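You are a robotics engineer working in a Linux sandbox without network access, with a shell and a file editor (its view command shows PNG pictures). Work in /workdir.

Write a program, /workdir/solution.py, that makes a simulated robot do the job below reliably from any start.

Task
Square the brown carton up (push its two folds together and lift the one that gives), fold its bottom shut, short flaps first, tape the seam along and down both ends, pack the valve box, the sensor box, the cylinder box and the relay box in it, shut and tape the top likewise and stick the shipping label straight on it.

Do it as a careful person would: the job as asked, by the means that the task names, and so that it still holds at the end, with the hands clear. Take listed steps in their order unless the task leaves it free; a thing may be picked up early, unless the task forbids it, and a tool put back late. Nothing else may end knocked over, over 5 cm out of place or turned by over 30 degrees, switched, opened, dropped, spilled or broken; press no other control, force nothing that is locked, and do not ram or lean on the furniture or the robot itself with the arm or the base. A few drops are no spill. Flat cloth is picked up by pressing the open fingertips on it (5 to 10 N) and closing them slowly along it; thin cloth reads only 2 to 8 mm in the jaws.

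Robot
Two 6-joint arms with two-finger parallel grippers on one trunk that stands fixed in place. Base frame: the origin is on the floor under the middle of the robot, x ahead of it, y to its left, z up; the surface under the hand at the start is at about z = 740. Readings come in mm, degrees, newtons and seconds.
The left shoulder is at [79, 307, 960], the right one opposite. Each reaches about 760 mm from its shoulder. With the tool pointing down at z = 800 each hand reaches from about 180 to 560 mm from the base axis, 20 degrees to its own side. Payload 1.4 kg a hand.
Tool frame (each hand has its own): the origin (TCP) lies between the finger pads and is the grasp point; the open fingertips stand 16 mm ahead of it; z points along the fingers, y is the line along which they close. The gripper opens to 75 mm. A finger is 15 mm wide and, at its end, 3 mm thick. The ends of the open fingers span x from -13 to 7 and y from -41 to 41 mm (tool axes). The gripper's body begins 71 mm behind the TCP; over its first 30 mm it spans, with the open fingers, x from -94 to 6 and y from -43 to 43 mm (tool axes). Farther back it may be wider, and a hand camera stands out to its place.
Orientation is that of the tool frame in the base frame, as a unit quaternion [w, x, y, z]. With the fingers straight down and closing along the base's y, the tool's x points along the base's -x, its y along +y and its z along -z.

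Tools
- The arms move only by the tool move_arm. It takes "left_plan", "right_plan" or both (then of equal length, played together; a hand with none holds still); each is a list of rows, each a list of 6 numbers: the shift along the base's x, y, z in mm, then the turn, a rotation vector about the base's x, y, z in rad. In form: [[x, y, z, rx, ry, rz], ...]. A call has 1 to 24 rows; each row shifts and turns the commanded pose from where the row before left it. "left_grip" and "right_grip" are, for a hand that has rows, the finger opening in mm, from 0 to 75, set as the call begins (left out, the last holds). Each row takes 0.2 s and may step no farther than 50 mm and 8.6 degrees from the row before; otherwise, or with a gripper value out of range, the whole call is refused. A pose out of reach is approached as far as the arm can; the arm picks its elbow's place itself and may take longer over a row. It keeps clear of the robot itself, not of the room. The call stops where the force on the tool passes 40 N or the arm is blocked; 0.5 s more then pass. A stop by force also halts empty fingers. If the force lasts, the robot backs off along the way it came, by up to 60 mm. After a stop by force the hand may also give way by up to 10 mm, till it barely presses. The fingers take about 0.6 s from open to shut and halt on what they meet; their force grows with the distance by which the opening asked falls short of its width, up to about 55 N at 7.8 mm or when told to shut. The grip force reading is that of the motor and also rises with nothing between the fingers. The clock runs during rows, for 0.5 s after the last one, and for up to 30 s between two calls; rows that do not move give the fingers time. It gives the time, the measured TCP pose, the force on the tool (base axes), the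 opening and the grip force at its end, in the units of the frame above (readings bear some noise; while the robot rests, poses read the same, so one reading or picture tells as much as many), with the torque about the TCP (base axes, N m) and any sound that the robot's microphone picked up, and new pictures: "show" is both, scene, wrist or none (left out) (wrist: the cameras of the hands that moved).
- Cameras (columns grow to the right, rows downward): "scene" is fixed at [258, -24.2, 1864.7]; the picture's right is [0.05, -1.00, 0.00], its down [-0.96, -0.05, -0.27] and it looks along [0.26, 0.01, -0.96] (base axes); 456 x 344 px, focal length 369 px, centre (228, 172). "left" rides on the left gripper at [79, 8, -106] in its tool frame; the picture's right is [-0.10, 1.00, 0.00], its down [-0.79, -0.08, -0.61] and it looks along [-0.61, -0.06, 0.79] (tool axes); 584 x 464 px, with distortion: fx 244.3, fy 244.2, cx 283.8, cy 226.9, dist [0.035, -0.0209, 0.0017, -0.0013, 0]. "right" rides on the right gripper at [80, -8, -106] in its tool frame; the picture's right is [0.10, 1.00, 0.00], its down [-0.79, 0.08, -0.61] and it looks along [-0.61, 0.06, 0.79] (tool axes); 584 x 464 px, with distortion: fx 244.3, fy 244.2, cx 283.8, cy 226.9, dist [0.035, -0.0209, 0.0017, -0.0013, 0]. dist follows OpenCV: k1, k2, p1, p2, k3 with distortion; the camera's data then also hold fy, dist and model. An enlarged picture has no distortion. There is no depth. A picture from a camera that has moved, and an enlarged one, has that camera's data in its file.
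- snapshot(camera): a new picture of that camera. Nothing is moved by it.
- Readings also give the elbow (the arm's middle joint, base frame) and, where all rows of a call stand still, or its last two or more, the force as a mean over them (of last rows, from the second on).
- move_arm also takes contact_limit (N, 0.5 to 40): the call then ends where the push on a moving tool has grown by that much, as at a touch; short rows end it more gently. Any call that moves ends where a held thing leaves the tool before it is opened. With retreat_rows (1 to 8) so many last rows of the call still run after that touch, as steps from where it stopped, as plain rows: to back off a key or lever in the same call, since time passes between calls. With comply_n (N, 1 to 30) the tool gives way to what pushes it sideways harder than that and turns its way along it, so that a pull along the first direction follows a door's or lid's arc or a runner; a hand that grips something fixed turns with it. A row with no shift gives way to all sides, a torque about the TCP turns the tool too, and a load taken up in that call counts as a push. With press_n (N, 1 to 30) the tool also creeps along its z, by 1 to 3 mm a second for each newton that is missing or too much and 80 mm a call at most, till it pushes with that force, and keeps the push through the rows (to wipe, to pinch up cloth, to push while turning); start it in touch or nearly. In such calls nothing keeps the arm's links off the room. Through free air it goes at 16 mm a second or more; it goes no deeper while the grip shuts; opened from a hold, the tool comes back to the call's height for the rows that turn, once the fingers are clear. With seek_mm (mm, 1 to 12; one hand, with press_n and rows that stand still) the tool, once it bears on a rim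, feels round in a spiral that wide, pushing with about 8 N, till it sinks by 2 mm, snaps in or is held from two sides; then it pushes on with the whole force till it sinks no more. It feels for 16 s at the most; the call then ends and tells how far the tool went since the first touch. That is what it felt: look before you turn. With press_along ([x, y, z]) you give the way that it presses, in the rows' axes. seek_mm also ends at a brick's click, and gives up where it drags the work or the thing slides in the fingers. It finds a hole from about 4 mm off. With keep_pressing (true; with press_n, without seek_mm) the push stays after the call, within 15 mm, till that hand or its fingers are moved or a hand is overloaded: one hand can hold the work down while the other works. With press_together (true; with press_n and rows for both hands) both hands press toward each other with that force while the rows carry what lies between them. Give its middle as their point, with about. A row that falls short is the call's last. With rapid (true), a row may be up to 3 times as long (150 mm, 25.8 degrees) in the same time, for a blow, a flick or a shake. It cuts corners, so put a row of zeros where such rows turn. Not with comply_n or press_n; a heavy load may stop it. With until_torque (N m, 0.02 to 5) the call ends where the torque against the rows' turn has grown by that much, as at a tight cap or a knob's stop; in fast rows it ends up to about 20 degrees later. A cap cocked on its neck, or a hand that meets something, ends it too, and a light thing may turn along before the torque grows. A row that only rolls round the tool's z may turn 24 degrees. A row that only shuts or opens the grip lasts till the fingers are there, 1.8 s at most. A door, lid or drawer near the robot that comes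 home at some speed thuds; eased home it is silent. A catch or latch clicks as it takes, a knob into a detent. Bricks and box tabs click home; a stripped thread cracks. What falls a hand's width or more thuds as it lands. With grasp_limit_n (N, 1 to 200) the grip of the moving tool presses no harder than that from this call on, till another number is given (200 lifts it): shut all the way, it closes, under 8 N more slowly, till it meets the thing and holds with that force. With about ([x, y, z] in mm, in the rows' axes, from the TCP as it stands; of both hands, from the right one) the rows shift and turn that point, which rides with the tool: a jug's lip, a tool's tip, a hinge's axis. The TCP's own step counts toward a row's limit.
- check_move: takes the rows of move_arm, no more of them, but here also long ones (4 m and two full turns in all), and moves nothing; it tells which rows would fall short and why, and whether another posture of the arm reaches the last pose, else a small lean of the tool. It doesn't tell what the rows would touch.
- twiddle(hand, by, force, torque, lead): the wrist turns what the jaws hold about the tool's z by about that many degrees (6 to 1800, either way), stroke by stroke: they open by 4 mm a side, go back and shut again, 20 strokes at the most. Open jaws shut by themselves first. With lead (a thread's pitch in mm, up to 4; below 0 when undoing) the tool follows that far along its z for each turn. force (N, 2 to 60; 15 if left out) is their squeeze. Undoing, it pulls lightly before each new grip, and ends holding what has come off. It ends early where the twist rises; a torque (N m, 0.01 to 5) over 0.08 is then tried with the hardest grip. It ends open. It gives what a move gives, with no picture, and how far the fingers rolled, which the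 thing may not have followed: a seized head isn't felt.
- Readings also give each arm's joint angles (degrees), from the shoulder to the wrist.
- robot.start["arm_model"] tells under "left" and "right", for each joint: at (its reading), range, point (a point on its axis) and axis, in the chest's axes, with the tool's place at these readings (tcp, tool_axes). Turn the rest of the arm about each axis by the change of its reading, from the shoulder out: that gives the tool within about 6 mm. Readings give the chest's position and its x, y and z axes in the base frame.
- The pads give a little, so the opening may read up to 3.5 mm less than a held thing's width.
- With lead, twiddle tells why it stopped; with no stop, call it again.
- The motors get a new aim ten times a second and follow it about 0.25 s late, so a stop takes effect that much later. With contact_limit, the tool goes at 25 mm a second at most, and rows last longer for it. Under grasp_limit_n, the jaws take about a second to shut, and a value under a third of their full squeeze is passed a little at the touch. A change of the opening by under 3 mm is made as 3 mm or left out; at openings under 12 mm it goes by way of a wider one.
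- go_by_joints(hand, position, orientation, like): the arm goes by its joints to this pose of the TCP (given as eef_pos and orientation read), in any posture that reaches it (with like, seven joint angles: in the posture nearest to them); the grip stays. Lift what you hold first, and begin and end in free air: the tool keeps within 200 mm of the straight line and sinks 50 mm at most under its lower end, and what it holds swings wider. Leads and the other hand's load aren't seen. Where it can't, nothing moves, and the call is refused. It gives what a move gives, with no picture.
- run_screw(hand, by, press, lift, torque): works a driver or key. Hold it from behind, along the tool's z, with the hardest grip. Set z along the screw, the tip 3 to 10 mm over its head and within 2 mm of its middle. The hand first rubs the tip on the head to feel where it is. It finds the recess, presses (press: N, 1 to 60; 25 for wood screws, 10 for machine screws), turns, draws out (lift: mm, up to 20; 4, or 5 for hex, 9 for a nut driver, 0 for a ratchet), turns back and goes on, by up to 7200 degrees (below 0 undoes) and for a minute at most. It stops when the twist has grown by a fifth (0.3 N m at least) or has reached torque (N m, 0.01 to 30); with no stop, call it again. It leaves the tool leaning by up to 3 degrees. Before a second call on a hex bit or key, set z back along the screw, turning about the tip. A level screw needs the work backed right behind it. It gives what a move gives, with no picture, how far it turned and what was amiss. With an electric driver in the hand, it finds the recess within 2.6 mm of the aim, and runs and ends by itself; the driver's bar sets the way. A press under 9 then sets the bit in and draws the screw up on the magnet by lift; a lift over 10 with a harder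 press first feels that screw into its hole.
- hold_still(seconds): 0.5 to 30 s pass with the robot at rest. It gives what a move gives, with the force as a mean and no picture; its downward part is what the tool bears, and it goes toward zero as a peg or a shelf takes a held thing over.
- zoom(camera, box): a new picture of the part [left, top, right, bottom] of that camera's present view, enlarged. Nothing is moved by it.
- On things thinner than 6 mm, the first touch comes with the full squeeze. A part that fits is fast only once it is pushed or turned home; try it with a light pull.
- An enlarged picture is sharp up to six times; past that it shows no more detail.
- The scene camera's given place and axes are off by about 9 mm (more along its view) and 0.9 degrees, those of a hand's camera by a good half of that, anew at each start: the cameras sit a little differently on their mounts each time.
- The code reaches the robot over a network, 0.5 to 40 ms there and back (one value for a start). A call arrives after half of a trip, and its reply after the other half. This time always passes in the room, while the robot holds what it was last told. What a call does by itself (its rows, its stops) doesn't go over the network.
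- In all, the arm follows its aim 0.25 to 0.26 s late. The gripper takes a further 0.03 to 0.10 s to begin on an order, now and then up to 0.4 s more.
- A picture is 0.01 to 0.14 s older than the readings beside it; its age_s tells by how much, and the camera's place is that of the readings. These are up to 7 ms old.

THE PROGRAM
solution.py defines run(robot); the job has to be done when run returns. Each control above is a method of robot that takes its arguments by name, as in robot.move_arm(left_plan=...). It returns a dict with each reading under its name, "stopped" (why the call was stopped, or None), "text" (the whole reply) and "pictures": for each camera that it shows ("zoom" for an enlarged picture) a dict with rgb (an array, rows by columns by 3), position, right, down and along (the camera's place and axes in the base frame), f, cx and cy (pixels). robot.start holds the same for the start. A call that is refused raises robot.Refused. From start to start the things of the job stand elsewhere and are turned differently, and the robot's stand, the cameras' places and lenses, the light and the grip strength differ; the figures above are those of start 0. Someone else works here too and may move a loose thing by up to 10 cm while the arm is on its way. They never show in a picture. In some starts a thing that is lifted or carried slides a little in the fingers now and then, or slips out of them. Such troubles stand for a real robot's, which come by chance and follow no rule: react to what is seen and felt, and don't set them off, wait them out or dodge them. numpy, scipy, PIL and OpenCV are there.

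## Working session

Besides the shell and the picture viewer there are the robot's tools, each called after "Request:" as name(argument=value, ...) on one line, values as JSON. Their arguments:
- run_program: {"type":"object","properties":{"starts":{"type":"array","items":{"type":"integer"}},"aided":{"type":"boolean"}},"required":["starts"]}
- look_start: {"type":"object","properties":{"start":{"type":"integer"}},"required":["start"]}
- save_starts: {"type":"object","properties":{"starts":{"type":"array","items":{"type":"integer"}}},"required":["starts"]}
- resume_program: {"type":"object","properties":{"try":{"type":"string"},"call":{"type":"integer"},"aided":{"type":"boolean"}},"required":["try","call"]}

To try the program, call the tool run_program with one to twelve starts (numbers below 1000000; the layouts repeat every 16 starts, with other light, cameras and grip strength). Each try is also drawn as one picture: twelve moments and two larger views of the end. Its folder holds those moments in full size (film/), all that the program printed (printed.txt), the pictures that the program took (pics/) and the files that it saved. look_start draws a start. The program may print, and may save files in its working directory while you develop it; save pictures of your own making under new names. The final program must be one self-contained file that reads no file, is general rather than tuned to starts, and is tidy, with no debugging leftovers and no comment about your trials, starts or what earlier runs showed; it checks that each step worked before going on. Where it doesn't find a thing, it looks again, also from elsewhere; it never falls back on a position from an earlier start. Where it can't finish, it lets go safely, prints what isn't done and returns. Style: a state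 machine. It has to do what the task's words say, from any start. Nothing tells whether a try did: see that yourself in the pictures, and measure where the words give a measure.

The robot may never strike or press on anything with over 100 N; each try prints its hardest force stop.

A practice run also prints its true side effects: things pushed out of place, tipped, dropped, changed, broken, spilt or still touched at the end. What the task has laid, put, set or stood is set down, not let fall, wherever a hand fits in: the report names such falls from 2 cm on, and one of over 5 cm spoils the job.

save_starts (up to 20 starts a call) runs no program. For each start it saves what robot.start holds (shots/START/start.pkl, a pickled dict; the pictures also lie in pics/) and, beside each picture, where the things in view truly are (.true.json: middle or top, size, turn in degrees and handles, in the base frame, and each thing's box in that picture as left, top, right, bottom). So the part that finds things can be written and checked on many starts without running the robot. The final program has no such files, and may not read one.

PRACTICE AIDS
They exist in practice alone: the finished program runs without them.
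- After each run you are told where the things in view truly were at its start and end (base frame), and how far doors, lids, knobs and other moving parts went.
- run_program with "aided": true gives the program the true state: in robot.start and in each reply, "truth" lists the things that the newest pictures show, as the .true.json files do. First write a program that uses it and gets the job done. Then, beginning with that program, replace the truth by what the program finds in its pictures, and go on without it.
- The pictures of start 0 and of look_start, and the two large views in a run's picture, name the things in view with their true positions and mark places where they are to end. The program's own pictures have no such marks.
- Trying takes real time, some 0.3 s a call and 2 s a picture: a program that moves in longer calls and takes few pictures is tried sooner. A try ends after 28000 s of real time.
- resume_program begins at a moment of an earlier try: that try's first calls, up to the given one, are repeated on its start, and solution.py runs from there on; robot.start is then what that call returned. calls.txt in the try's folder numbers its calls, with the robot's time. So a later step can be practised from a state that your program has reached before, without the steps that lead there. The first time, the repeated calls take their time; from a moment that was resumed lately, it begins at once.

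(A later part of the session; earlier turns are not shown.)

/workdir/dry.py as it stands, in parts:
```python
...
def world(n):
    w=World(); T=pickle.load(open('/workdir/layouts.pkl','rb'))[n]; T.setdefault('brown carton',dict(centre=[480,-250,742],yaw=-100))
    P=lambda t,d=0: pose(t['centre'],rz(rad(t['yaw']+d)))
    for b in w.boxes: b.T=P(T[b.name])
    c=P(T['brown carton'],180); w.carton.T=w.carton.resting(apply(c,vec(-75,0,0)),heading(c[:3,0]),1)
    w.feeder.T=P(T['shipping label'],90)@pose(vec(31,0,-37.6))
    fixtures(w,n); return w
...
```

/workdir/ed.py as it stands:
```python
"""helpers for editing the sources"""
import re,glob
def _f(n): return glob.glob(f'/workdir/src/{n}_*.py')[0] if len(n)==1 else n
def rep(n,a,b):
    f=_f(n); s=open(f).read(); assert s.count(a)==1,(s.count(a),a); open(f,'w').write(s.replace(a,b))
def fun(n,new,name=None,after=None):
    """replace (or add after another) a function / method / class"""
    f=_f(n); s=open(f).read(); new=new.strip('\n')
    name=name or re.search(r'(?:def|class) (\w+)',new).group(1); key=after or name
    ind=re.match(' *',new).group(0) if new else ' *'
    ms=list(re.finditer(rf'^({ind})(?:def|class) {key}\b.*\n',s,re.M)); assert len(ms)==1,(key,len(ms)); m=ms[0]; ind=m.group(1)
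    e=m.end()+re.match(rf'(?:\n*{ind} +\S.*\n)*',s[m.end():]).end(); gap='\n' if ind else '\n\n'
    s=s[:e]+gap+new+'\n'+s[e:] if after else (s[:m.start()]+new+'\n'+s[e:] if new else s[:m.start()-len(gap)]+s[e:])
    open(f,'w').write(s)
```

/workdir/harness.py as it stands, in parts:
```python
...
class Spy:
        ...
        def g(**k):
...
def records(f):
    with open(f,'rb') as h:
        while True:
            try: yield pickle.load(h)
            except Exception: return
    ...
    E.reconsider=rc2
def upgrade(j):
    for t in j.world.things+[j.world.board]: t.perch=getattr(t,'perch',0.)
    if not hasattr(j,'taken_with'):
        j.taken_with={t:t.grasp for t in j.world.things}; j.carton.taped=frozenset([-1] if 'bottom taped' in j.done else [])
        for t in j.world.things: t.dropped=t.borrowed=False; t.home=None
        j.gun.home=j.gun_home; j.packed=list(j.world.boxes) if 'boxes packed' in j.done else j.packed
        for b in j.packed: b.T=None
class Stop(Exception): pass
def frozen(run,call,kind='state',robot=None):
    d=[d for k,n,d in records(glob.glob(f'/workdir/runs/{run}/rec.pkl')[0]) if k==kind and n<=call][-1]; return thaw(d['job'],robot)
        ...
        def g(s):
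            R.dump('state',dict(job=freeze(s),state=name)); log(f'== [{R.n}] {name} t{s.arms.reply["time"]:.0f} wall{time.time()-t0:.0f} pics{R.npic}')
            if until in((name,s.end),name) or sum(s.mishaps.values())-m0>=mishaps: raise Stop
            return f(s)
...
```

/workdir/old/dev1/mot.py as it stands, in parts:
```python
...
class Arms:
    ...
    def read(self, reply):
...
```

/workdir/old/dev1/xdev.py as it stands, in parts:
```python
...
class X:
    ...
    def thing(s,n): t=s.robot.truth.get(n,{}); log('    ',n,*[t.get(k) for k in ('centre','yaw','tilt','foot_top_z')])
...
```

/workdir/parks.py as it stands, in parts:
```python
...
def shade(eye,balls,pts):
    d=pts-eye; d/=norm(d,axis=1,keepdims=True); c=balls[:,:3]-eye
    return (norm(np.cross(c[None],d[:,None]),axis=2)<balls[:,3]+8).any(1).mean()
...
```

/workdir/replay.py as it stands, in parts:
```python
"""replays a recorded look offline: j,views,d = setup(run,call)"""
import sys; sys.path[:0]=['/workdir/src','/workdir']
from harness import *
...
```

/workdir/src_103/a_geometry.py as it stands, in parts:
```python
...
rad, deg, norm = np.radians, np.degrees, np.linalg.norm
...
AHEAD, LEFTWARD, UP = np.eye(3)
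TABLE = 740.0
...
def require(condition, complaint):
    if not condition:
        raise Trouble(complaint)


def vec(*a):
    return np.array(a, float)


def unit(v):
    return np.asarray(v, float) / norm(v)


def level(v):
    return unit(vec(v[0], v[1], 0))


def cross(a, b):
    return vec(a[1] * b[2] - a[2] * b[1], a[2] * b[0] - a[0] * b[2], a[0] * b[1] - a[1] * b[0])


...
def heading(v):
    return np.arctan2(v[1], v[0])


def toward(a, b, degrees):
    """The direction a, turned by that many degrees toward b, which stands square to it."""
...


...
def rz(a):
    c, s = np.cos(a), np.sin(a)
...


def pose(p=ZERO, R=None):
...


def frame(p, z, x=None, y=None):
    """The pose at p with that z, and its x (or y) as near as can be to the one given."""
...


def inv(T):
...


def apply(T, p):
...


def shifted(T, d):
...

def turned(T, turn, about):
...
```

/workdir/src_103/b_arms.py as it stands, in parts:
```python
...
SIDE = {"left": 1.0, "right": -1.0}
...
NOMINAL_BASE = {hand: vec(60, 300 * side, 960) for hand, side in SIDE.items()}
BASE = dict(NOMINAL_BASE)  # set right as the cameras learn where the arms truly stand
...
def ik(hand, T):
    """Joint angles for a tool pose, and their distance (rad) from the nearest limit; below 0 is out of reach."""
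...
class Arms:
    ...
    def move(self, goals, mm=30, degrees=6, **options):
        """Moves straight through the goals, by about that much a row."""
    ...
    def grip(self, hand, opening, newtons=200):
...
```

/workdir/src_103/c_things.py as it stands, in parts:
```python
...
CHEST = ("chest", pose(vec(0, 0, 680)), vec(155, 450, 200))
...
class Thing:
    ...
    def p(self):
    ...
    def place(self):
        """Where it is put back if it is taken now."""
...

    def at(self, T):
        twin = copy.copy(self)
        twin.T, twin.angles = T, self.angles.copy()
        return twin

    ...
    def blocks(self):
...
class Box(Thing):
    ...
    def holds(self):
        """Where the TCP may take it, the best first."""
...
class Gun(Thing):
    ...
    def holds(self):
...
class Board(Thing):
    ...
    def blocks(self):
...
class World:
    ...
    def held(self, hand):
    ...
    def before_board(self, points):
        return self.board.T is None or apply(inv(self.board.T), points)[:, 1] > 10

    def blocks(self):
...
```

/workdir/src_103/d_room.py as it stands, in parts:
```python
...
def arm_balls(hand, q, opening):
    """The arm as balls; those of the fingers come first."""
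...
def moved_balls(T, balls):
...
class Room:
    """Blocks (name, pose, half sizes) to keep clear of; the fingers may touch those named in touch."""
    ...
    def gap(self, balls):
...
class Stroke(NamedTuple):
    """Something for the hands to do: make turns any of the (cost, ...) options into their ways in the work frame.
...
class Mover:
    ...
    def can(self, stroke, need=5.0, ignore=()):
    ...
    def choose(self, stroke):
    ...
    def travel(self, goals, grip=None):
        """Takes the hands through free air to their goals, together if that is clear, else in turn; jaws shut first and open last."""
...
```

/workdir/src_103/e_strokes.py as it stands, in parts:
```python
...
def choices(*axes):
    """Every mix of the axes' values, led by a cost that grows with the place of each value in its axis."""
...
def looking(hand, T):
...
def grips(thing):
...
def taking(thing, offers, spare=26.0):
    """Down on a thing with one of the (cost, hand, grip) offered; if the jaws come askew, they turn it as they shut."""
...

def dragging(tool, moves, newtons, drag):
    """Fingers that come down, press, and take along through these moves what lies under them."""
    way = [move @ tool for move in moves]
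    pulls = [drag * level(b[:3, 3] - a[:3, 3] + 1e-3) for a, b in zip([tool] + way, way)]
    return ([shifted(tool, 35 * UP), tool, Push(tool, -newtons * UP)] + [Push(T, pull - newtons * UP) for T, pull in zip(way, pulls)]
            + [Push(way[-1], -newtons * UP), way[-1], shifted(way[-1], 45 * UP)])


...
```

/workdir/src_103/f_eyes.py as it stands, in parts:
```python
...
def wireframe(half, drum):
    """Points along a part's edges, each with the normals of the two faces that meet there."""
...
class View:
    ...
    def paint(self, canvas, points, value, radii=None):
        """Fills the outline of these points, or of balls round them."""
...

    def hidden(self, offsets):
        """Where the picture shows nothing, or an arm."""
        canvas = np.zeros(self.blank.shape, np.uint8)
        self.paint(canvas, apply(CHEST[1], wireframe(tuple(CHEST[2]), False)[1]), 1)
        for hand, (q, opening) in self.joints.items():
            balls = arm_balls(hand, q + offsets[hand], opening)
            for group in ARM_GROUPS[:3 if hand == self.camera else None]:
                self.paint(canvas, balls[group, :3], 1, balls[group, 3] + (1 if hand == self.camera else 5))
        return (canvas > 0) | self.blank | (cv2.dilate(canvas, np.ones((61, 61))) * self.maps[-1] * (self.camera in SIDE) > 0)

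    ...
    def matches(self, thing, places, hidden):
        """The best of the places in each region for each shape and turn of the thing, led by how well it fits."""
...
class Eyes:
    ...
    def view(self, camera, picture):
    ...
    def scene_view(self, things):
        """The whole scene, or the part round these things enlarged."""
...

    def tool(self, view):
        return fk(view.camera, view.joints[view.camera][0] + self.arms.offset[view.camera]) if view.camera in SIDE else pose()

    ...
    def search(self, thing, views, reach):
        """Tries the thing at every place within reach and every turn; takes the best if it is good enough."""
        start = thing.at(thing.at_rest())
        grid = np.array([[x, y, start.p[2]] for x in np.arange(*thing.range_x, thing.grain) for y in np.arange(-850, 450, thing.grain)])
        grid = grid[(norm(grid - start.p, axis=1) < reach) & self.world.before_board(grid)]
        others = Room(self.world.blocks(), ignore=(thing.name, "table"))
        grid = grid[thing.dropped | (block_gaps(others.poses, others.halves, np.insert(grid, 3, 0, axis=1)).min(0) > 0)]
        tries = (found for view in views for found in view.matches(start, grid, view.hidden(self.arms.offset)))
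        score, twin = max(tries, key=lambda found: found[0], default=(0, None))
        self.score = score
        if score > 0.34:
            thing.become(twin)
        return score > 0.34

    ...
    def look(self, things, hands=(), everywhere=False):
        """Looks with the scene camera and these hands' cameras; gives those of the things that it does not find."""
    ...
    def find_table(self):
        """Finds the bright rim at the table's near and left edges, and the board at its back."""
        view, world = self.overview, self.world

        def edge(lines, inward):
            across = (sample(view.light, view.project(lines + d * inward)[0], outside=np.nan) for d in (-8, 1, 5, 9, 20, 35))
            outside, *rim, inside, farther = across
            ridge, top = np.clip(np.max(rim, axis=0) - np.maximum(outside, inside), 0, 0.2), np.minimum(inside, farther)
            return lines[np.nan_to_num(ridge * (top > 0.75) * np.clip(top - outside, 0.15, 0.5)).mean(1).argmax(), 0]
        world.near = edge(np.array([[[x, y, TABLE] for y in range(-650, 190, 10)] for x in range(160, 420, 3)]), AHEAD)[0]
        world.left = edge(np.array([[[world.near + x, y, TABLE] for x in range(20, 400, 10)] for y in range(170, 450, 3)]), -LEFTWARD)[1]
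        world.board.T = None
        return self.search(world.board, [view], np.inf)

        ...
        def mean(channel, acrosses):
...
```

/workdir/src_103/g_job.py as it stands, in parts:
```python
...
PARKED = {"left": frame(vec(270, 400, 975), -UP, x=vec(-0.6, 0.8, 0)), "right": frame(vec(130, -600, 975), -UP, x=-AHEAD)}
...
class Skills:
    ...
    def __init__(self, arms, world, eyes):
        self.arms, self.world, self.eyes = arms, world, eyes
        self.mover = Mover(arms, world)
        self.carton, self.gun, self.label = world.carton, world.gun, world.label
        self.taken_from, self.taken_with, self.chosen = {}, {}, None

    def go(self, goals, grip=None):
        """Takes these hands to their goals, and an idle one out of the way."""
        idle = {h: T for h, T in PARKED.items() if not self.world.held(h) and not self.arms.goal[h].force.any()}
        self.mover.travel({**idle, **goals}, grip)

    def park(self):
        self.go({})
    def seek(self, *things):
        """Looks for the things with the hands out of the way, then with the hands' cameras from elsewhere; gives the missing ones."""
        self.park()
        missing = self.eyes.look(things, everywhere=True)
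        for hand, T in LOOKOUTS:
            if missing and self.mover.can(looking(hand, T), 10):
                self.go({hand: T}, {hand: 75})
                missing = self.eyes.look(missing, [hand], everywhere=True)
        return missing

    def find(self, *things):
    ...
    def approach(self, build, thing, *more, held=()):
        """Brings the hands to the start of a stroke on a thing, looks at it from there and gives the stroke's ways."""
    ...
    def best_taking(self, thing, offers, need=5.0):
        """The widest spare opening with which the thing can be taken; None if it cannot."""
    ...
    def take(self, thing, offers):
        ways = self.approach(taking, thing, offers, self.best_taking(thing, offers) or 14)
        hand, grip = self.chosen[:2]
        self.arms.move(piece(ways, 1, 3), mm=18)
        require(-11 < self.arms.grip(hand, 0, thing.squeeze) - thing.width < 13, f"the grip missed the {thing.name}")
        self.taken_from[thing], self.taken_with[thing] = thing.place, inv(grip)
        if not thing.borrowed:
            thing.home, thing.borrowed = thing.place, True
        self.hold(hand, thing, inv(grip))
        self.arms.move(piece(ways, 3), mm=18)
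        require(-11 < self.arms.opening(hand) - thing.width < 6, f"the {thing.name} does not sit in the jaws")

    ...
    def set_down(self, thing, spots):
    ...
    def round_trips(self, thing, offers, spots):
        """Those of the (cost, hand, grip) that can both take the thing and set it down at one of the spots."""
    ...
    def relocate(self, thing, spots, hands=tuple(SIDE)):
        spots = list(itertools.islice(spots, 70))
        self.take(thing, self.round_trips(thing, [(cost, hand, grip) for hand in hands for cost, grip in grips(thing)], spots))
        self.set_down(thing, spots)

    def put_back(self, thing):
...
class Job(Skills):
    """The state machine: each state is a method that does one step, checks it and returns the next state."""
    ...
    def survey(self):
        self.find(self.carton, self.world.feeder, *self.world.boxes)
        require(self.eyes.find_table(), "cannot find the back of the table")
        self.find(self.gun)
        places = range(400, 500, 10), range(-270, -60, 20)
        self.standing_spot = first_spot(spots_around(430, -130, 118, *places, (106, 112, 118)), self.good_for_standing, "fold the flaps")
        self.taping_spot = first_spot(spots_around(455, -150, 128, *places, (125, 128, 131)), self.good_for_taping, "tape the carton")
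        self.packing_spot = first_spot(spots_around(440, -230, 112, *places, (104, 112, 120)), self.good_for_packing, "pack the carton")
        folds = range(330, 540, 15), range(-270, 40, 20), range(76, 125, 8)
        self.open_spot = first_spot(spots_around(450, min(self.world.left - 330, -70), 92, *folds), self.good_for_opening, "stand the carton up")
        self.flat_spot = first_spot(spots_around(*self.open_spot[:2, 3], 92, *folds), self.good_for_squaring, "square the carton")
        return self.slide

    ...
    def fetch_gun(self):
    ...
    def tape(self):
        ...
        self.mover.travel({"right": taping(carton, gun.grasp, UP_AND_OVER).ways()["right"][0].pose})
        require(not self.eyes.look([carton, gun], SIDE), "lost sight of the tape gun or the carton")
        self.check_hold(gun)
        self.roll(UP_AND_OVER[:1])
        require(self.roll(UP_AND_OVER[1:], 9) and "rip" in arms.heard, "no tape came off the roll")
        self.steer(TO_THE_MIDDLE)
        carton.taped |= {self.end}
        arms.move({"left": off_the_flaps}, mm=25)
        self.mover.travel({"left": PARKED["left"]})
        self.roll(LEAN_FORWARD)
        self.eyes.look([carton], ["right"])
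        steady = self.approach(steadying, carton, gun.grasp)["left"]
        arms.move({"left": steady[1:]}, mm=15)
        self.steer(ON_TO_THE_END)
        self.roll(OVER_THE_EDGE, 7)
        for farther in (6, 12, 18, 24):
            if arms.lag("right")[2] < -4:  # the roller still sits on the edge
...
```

```bash
cd /workdir && cat > /tmp/e.py <<'E'
import sys; sys.path.insert(0,'/workdir')
from ed import rep
rep('c','''        return self.board.T is None or apply(inv(self.board.T), points)[:, 1] > 10
''','''        """Which of the points lie before the board or beside it."""
        if self.board.T is None:
            return True
        along, before, _ = apply(inv(self.board.T), points).T
        return before > np.where(abs(along) < 260, 10, -90)
''')
rep('f','''    def hidden(self, offsets):
        """Where the picture shows nothing, or an arm."""
        canvas = np.zeros(self.blank.shape, np.uint8)
        self.paint(canvas, apply(CHEST[1], wireframe(tuple(CHEST[2]), False)[1]), 1)
''','''    def hidden(self, offsets, blocks=()):
        """Where the picture shows nothing, the robot or one of these blocks."""
        canvas = np.zeros(self.blank.shape, np.uint8)
        for _, T, half in (CHEST, *blocks):
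            self.paint(canvas, apply(T, wireframe(tuple(half), False)[1]), 1)
''')
rep('f','''        tries = (found for view in views for found in view.matches(start, grid, view.hidden(self.arms.offset)))
''','''        lookalikes = ("board", "feeder label")[:2 - thing.dropped] if thing in self.world.boxes else ()
        unwanted = [block for block in self.world.blocks() if block[0] in lookalikes]
        tries = (found for view in views for found in view.matches(start, grid, view.hidden(self.arms.offset, unwanted)))
''')
rep('f','''        view, world = self.overview, self.world

''','''        view, world = self.scene_view(()), self.world
        self.place([view])

''')
rep('f','''    def tool(self, view):
''','''    def shade(self, hand, T):
        """The share of the table that the arm would hide from the scene camera with its hand there."""
        eye, balls = self.mount["scene"][:3, 3], arm_balls(hand, ik(hand, T)[0], 75)
        rays = np.array([unit(vec(x, y, TABLE + 30) - eye) for x in range(240, 700, 20) for y in range(-750, 380, 20)])
        return (norm(np.cross(balls[:, :3] - eye, rays[:, None]), axis=2) < balls[:, 3] + 8).any(1).mean()

    def tool(self, view):
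''')
rep('g','''        self.taken_from, self.taken_with, self.chosen = {}, {}, None
''','''        self.taken_from, self.taken_with, self.chosen = {}, {}, None
        self.parked = {hand: self.parking(hand) for hand in SIDE}

    def parking(self, hand):
        """Where the idle hand waits: swung out as far as it must be for the scene camera to see the table."""
        poses = [turned(PARKED[hand], SIDE[hand] * rad(swing) * UP, NOMINAL_BASE[hand]) for swing in (0, 20, 40, 60)]
        return min(poses, key=lambda T: max(self.eyes.shade(hand, T), 0.004))
''')
rep('g','for h, T in PARKED.items() if not','for h, T in self.parked.items() if not')
s=open('/workdir/src/g_job.py').read().replace('self.mover.travel({"left": PARKED["left"]})','self.mover.travel({"left": self.parked["left"]})'); open('/workdir/src/g_job.py','w').write(s)
rep('g','''            if missing and self.mover.can(looking(hand, T), 10):
                self.go({hand: T}, {hand: 75})
                missing = self.eyes.look(missing, [hand], everywhere=True)
''','''            unsure = [thing for thing in things if thing in missing or thing in self.world.boxes and self.eyes.agreement.get(thing, 0) < 0.78]
            if unsure and not self.world.held(hand) and self.mover.can(looking(hand, T), 10):
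                self.go({hand: T}, {hand: 75})
                missing = self.eyes.look(unsure, [hand], everywhere=True)
''')
rep('g','''        self.find(self.carton, self.world.feeder, *self.world.boxes)
        require(self.eyes.find_table(), "cannot find the back of the table")
        self.find(self.gun)
''','''        for things in ([self.carton, self.world.feeder, *self.world.boxes], [self.gun]):
            self.park()
            require(self.eyes.find_table(), "cannot find the back of the table")  # more exactly the second time
            self.find(*things)
''')
E
./py /tmp/e.py; grep -n "^def unit\|^def level" src/a_geometry.py; grep -n "PARKED" src/*.py *.py | grep -v "^good\|^solution\|^final" | cut -c1-120; grep -n "def taping_grips" -A5 src/e_strokes.py
cat > gunmap.py <<'E'
from replay import *
import json
from PIL import Image
from multiprocessing import Pool
run=sys.argv[1]
call=[n for k,n,d in records(f'runs/{run}/rec.pkl') if k=='state' and d['state']=='fetch_gun'][-1]
j=frozen(run,call); g=j.gun; print('near',j.world.near,'home',g.home[:3,3].round(),round(deg(heading(g.home[:3,0]))),'now',say(g),'board',say(j.world.board))
class Got(Exception): pass
def take(s,t,offers):
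    s.mover.choose(taking(t,offers,s.best_taking(t,offers) or 14)); raise Got('.' if sys._getframe(1).f_code.co_name=='fetch_gun' else 'r')
Job.take=take
def f(a):
    g.T=pose(vec(a[0],a[1],769),rz(rad(a[2])))
    if Room(j.world.blocks(),ignore=('table','tape')).gap(moved_balls(g.T,g.balls()))<-5: return ' '
    try: j.fetch_gun()
    except Got as e: return str(e)
    except Trouble: return '#'
ys=range(-420,-801,-40); yaws=(-60,-30,0,15,30,45,60,90)
with Pool(8) as p:
  print('   ',*[f'{a:<10}' for a in yaws])
  for x in range(680,339,-30): print(x,*[''.join(p.map(f,[(x,y,a) for y in ys])) for a in yaws],sep='|')
E
nproc; time ./py gunmap.py 097_start48
```

```text
46:def unit(v):
50:def level(v):
src/g_job.py:4:PARKED = {"left": frame(vec(270, 400, 975), -UP, x=vec(-0.6, 0.8, 0)), "right": frame(vec(130, -600, 975)
src/g_job.py:43:        poses = [turned(PARKED[hand], SIDE[hand] * rad(swing) * UP, NOMINAL_BASE[hand]) for swing in (0,
parks.py:15:    T=turned(PARKED[hand],rad(a)*SIDE[hand]*UP,NOMINAL_BASE[hand]); B=arm_balls(hand,ik(hand,T)[0],75)
244:def taping_grips(gun):
245-    return [(cost, "right", frame(gun.holds()[0], toward(-UP, AHEAD, lean), x=AHEAD)) for cost, lean in choices((15, 25))]
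246-
247-
248-def taping(carton, grasp, moments):
249-    """The roller along the seam; grasp is the gun in the tool frame."""
2
near 340.0 home [ 566. -649.  769.] 10 now (566,-649,769) y17 board (820,-346,740) y90
    -60        -30        0          15         30         45         60         90        
680|...rrrrrr#|rrrrrrrrr#|   rrrrr##|    rrr###|     r####|      ####|rr########|##########
650|...rrrrrrr|rrrrrrrrrr|rrrrrrrrr#|rr.rrrrr##|....rrr###|...rr#####|.rr#######|##########
620|...rrrrrrr|rrrrrrrrrr|rrrrrrrrrr|rr...rrrr#|....rrr###|....rr####|..rr######|rr########
590|r..rrrrrrr|rrrrrrrrrr|rrrrr..rrr|r......rr#|......rr##|.....r####|...rr#####|rrrr######
560|r..rrrrrrr|rrrrrrrrrr|rrrrr..rrr|r......rrr|.......r##|......r###|....rr####|rrrrr#####
530|r..rrrrrrr|rrrrrrrrrr|rrrr....rr|........rr|........r#|......r###|....rr####|.rrrrr####
500|rr.rrrrrrr|rrrrrrrrrr|rrr......r|.........r|........r#|......rr##|.....rr###|..rrrrr###
470|...rrrrrrr|rrrrrrrrrr|rr.......r|.........r|........r#|.......r##|......rr##|...rrrr###
440|...rrrrrrr|rrrrrrrrrr|rr........|..........|........rr|.......rr#|......rrr#| ...rrrr##
410|...rrrrrrr|rrrrrrrrrr|r.........|..........|.........r|.......rr#|......rrr#| ...rrrrr#
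380|..rrrrrrrr|rrrrrrrrrr|..........|..........|.........r|........rr|.......rrr|.....rrrrr
350|..rrrrrrrr|rrrrrrrrr.|r.........|..........|.........r|........rr|.......rrr|.....rrrr#
real	1m10.462s
user	2m14.277s
sys	0m0.286s
```

```bash
cd /workdir && cat > /tmp/e.py <<'E'
import sys; sys.path.insert(0,'/workdir')
from ed import rep
rep('e','''def dragging(tool, moves''','''def drawing_near(gun):
    """Jaws that slant too much to lift the gun reach farther; they draw its handle toward the shoulder."""
    def make(lean, along, side):
        p = apply(gun.T, vec(along, gun.holds()[0][1], 1))
        out = level(p - BASE["right"])
        T = frame(p, toward(-UP, out, lean), x=side * gun.T[:3, 0]) @ pose(-4 * UP)
        drawn, off = shifted(T, -70 * out), pose(-50 * UP)
        return {"right": [T @ off, T, drawn, drawn @ off]}
    options = choices((28, 35, 42, 50), (-85, -65, -110), (1, -1))
    return Stroke("draw the tape gun nearer", pose(), options, make, {"right": 56}, touch=(gun.name, "table"))


def dragging(tool, moves''')
rep('g','''        self.take(thing, self.round_trips(thing, [(cost, hand, grip) for hand in hands for cost, grip in grips(thing)], spots))
        self.set_down(thing, spots)
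''','''        offers = self.round_trips(thing, [(cost, hand, grip) for hand in hands for cost, grip in grips(thing)], spots)
        if thing is self.gun and not offers:
            self.draw_gun_near()
        else:
            self.take(thing, offers)
            self.set_down(thing, spots)

    def draw_gun_near(self):
        require(norm(self.gun.p - BASE["right"]) > 560, "no clear way to move the tape gun")
        on, drawn, off = self.approach(drawing_near, self.gun)["right"][1:]
        self.arms.move({"right": on}, mm=14)
        self.arms.grip("right", 0, 9)
        self.arms.move({"right": drawn}, mm=10)
        self.arms.grip("right", 56)
        self.arms.move({"right": off}, mm=18)
        self.gun.borrow()
        self.gun.T = drawn.pose @ inv(on.pose) @ self.gun.T
        self.find(self.gun)
''')
rep('g','''        if not thing.borrowed:
            thing.home, thing.borrowed = thing.place, True
''','''        thing.borrow()
''')
rep('c','''    def at(self, T):
        twin = copy.copy(self)
''','''    def borrow(self):
        """Notes where it belongs, unless it has been taken from there already."""
        if not self.borrowed:
            self.home, self.borrowed = self.place, True

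    def at(self, T):
        twin = copy.copy(self)
''')
s=open('/workdir/harness.py').read()
s=s.replace("def upgrade(j):\n","def upgrade(j):\n    if not hasattr(j,'parked'): j.parked=dict(PARKED)\n"); open('/workdir/harness.py','w').write(s)
s=open('/workdir/gunmap.py').read()
s=s.replace("Job.take=take\n","Job.take=take\ndef approach(s,build,t): s.mover.choose(build(t)); raise Got('d')\nJob.approach=approach\n").replace('Pool(8)','Pool(2)').replace('(-60,-30,0,15,30,45,60,90)','(15,30,45,60,90,135,180)').replace('339,-30','439,-40'); open('/workdir/gunmap.py','w').write(s)
E
./py /tmp/e.py; ./py gunmap.py 097_start48; sed -n '/^def at(/,$p' harness.py; tail -3 runs/103_start80/calls.txt
```

```text
near 340.0 home [ 566. -649.  769.] 10 now (566,-649,769) y17 board (820,-346,740) y90
    15         30         45         60         90         135        180       
680|    rrrdd#|     rdd##|      d###|rrdddd####|dddd######|##########|     #####
640|rr.rrrrrdd|....rrrdd#|....rddd##|..rdddd###|rdddd#####|dd########|rrrr######
600|r.....rrrd|......rrdd|.....rddd#|...rdddd##|rrrdddd###|rrrr######|rrrrrrr###
560|r......rrr|.......rdd|......rddd|....rrddd#|rrrrrddd##|rrrrrr####|rrrrrrrr##
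520|........rr|........rd|......rddd|.....rrddd|..rrrrddd#| rrrrrrr##|rrrrrrrrrd
480|.........r|........rd|.......rdd|.....rrrdd|...rrrrddd|rrrrrrrrr#|rrrrrrrrrr
440|..........|........rr|.......rrd|......rrrd| ...rrrrd#|.rrrrrrrrr|rrrrrrrrrr
def at(run,state,nth=0):
    import re
    n=int(re.findall(r'== \[(\d+)\] %s '%state,open(f'/workdir/runs/{run}/log.txt').read())[nth]); return frozen(run,n)
557 732.3 s go_by_joints
558 733.0 s go_by_joints
559 733.7 s move_arm
```

```bash
cd /workdir && ls && diff -r src src_103 && cat dry.py
```

```text
__pycache__
build.py
ctx
data.py
dry.out
dry.py
e1.py
ed.py
edges.py
edges2.py
edges3.py
edges4.py
edges5.py
facts.py
far.py
final.py
gap.py
good_094.py
good_098.py
good_103.py
greys.py
gunlooks.py
gunmap.py
harness.py
held.py
labels.py
lay.py
laymap.py
layouts.pkl
lg
lint.py
log.txt
meet.py
meet2.py
meet3.py
meet4.py
meet5.py
mont.py
o2.txt
old
ortho.py
overviews.pkl
parks.py
pics
pm.py
pv.py
py
rect.py
recview.py
regress.out
regress.py
replay.py
runs
shape.py
shots
show.sh
solution.py
src
src_079
src_084
src_087
src_091
src_097
src_098
src_103
src_bak_059
start0
stress.out
stress.py
stub.py
surveytest.py
t.py
t1.py
t2.py
t3.py
tapes.py
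topview.py
truth.py
v
viz.py
why.py
Binary files src/__pycache__/e_strokes.cpython-313.pyc and src_103/__pycache__/e_strokes.cpython-313.pyc differ
diff -r src/c_things.py src_103/c_things.py
60,64d59
<     def borrow(self):
<         """Notes where it belongs, unless it has been taken from there already."""
<         if not self.borrowed:
<             self.home, self.borrowed = self.place, True
< 
323,327c318
<         """Which of the points lie before the board or beside it."""
<         if self.board.T is None:
<             return True
<         along, before, _ = apply(inv(self.board.T), points).T
<         return before > np.where(abs(along) < 260, 10, -90)
---
>         return self.board.T is None or apply(inv(self.board.T), points)[:, 1] > 10
diff -r src/e_strokes.py src_103/e_strokes.py
68,79d67
< def drawing_near(gun):
<     """Jaws that slant too much to lift the gun reach farther; they draw its handle toward the shoulder."""
<     def make(lean, along, side):
<         p = apply(gun.T, vec(along, gun.holds()[0][1], 1))
<         out = level(p - BASE["right"])
<         T = frame(p, toward(-UP, out, lean), x=side * gun.T[:3, 0]) @ pose(-4 * UP)
<         drawn, off = shifted(T, -70 * out), pose(-50 * UP)
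<         return {"right": [T @ off, T, drawn, drawn @ off]}
<     options = choices((28, 35, 42, 50), (-85, -65, -110), (1, -1))
<     return Stroke("draw the tape gun nearer", pose(), options, make, {"right": 56}, touch=(gun.name, "table"))
< 
< 
diff -r src/f_eyes.py src_103/f_eyes.py
100,101c100,101
<     def hidden(self, offsets, blocks=()):
<         """Where the picture shows nothing, the robot or one of these blocks."""
---
>     def hidden(self, offsets):
>         """Where the picture shows nothing, or an arm."""
103,104c103
<         for _, T, half in (CHEST, *blocks):
<             self.paint(canvas, apply(T, wireframe(tuple(half), False)[1]), 1)
---
>         self.paint(canvas, apply(CHEST[1], wireframe(tuple(CHEST[2]), False)[1]), 1)
254,259d252
<     def shade(self, hand, T):
<         """The share of the table that the arm would hide from the scene camera with its hand there."""
<         eye, balls = self.mount["scene"][:3, 3], arm_balls(hand, ik(hand, T)[0], 75)
<         rays = np.array([unit(vec(x, y, TABLE + 30) - eye) for x in range(240, 700, 20) for y in range(-750, 380, 20)])
<         return (norm(np.cross(balls[:, :3] - eye, rays[:, None]), axis=2) < balls[:, 3] + 8).any(1).mean()
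< 
356,358c349
<         lookalikes = ("board", "feeder label")[:2 - thing.dropped] if thing in self.world.boxes else ()
<         unwanted = [block for block in self.world.blocks() if block[0] in lookalikes]
<         tries = (found for view in views for found in view.matches(start, grid, view.hidden(self.arms.offset, unwanted)))
---
>         tries = (found for view in views for found in view.matches(start, grid, view.hidden(self.arms.offset)))
423,424c414
<         view, world = self.scene_view(()), self.world
<         self.place([view])
---
>         view, world = self.overview, self.world
diff -r src/g_job.py src_103/g_job.py
39,44d38
<         self.parked = {hand: self.parking(hand) for hand in SIDE}
< 
<     def parking(self, hand):
<         """Where the idle hand waits: swung out as far as it must be for the scene camera to see the table."""
<         poses = [turned(PARKED[hand], SIDE[hand] * rad(swing) * UP, NOMINAL_BASE[hand]) for swing in (0, 20, 40, 60)]
<         return min(poses, key=lambda T: max(self.eyes.shade(hand, T), 0.004))
48c42
<         idle = {h: T for h, T in self.parked.items() if not self.world.held(h) and not self.arms.goal[h].force.any()}
---
>         idle = {h: T for h, T in PARKED.items() if not self.world.held(h) and not self.arms.goal[h].force.any()}
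59,60c53
<             unsure = [thing for thing in things if thing in missing or thing in self.world.boxes and self.eyes.agreement.get(thing, 0) < 0.78]
<             if unsure and not self.world.held(hand) and self.mover.can(looking(hand, T), 10):
---
>             if missing and self.mover.can(looking(hand, T), 10):
62c55
<                 missing = self.eyes.look(unsure, [hand], everywhere=True)
---
>                 missing = self.eyes.look(missing, [hand], everywhere=True)
100c93,94
<         thing.borrow()
---
>         if not thing.borrowed:
>             thing.home, thing.borrowed = thing.place, True
147,164c141,142
<         offers = self.round_trips(thing, [(cost, hand, grip) for hand in hands for cost, grip in grips(thing)], spots)
<         if thing is self.gun and not offers:
<             self.draw_gun_near()
<         else:
<             self.take(thing, offers)
<             self.set_down(thing, spots)
< 
<     def draw_gun_near(self):
<         require(norm(self.gun.p - BASE["right"]) > 560, "no clear way to move the tape gun")
<         on, drawn, off = self.approach(drawing_near, self.gun)["right"][1:]
<         self.arms.move({"right": on}, mm=14)
<         self.arms.grip("right", 0, 9)
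<         self.arms.move({"right": drawn}, mm=10)
<         self.arms.grip("right", 56)
<         self.arms.move({"right": off}, mm=18)
<         self.gun.borrow()
<         self.gun.T = drawn.pose @ inv(on.pose) @ self.gun.T
<         self.find(self.gun)
---
>         self.take(thing, self.round_trips(thing, [(cost, hand, grip) for hand in hands for cost, grip in grips(thing)], spots))
>         self.set_down(thing, spots)
273,276c251,253
<         for things in ([self.carton, self.world.feeder, *self.world.boxes], [self.gun]):
<             self.park()
<             require(self.eyes.find_table(), "cannot find the back of the table")  # more exactly the second time
<             self.find(*things)
---
>         self.find(self.carton, self.world.feeder, *self.world.boxes)
>         require(self.eyes.find_table(), "cannot find the back of the table")
>         self.find(self.gun)
607c584
<         self.mover.travel({"left": self.parked["left"]})
---
>         self.mover.travel({"left": PARKED["left"]})
620c597
<         self.mover.travel({"left": self.parked["left"]})
---
>         self.mover.travel({"left": PARKED["left"]})
```

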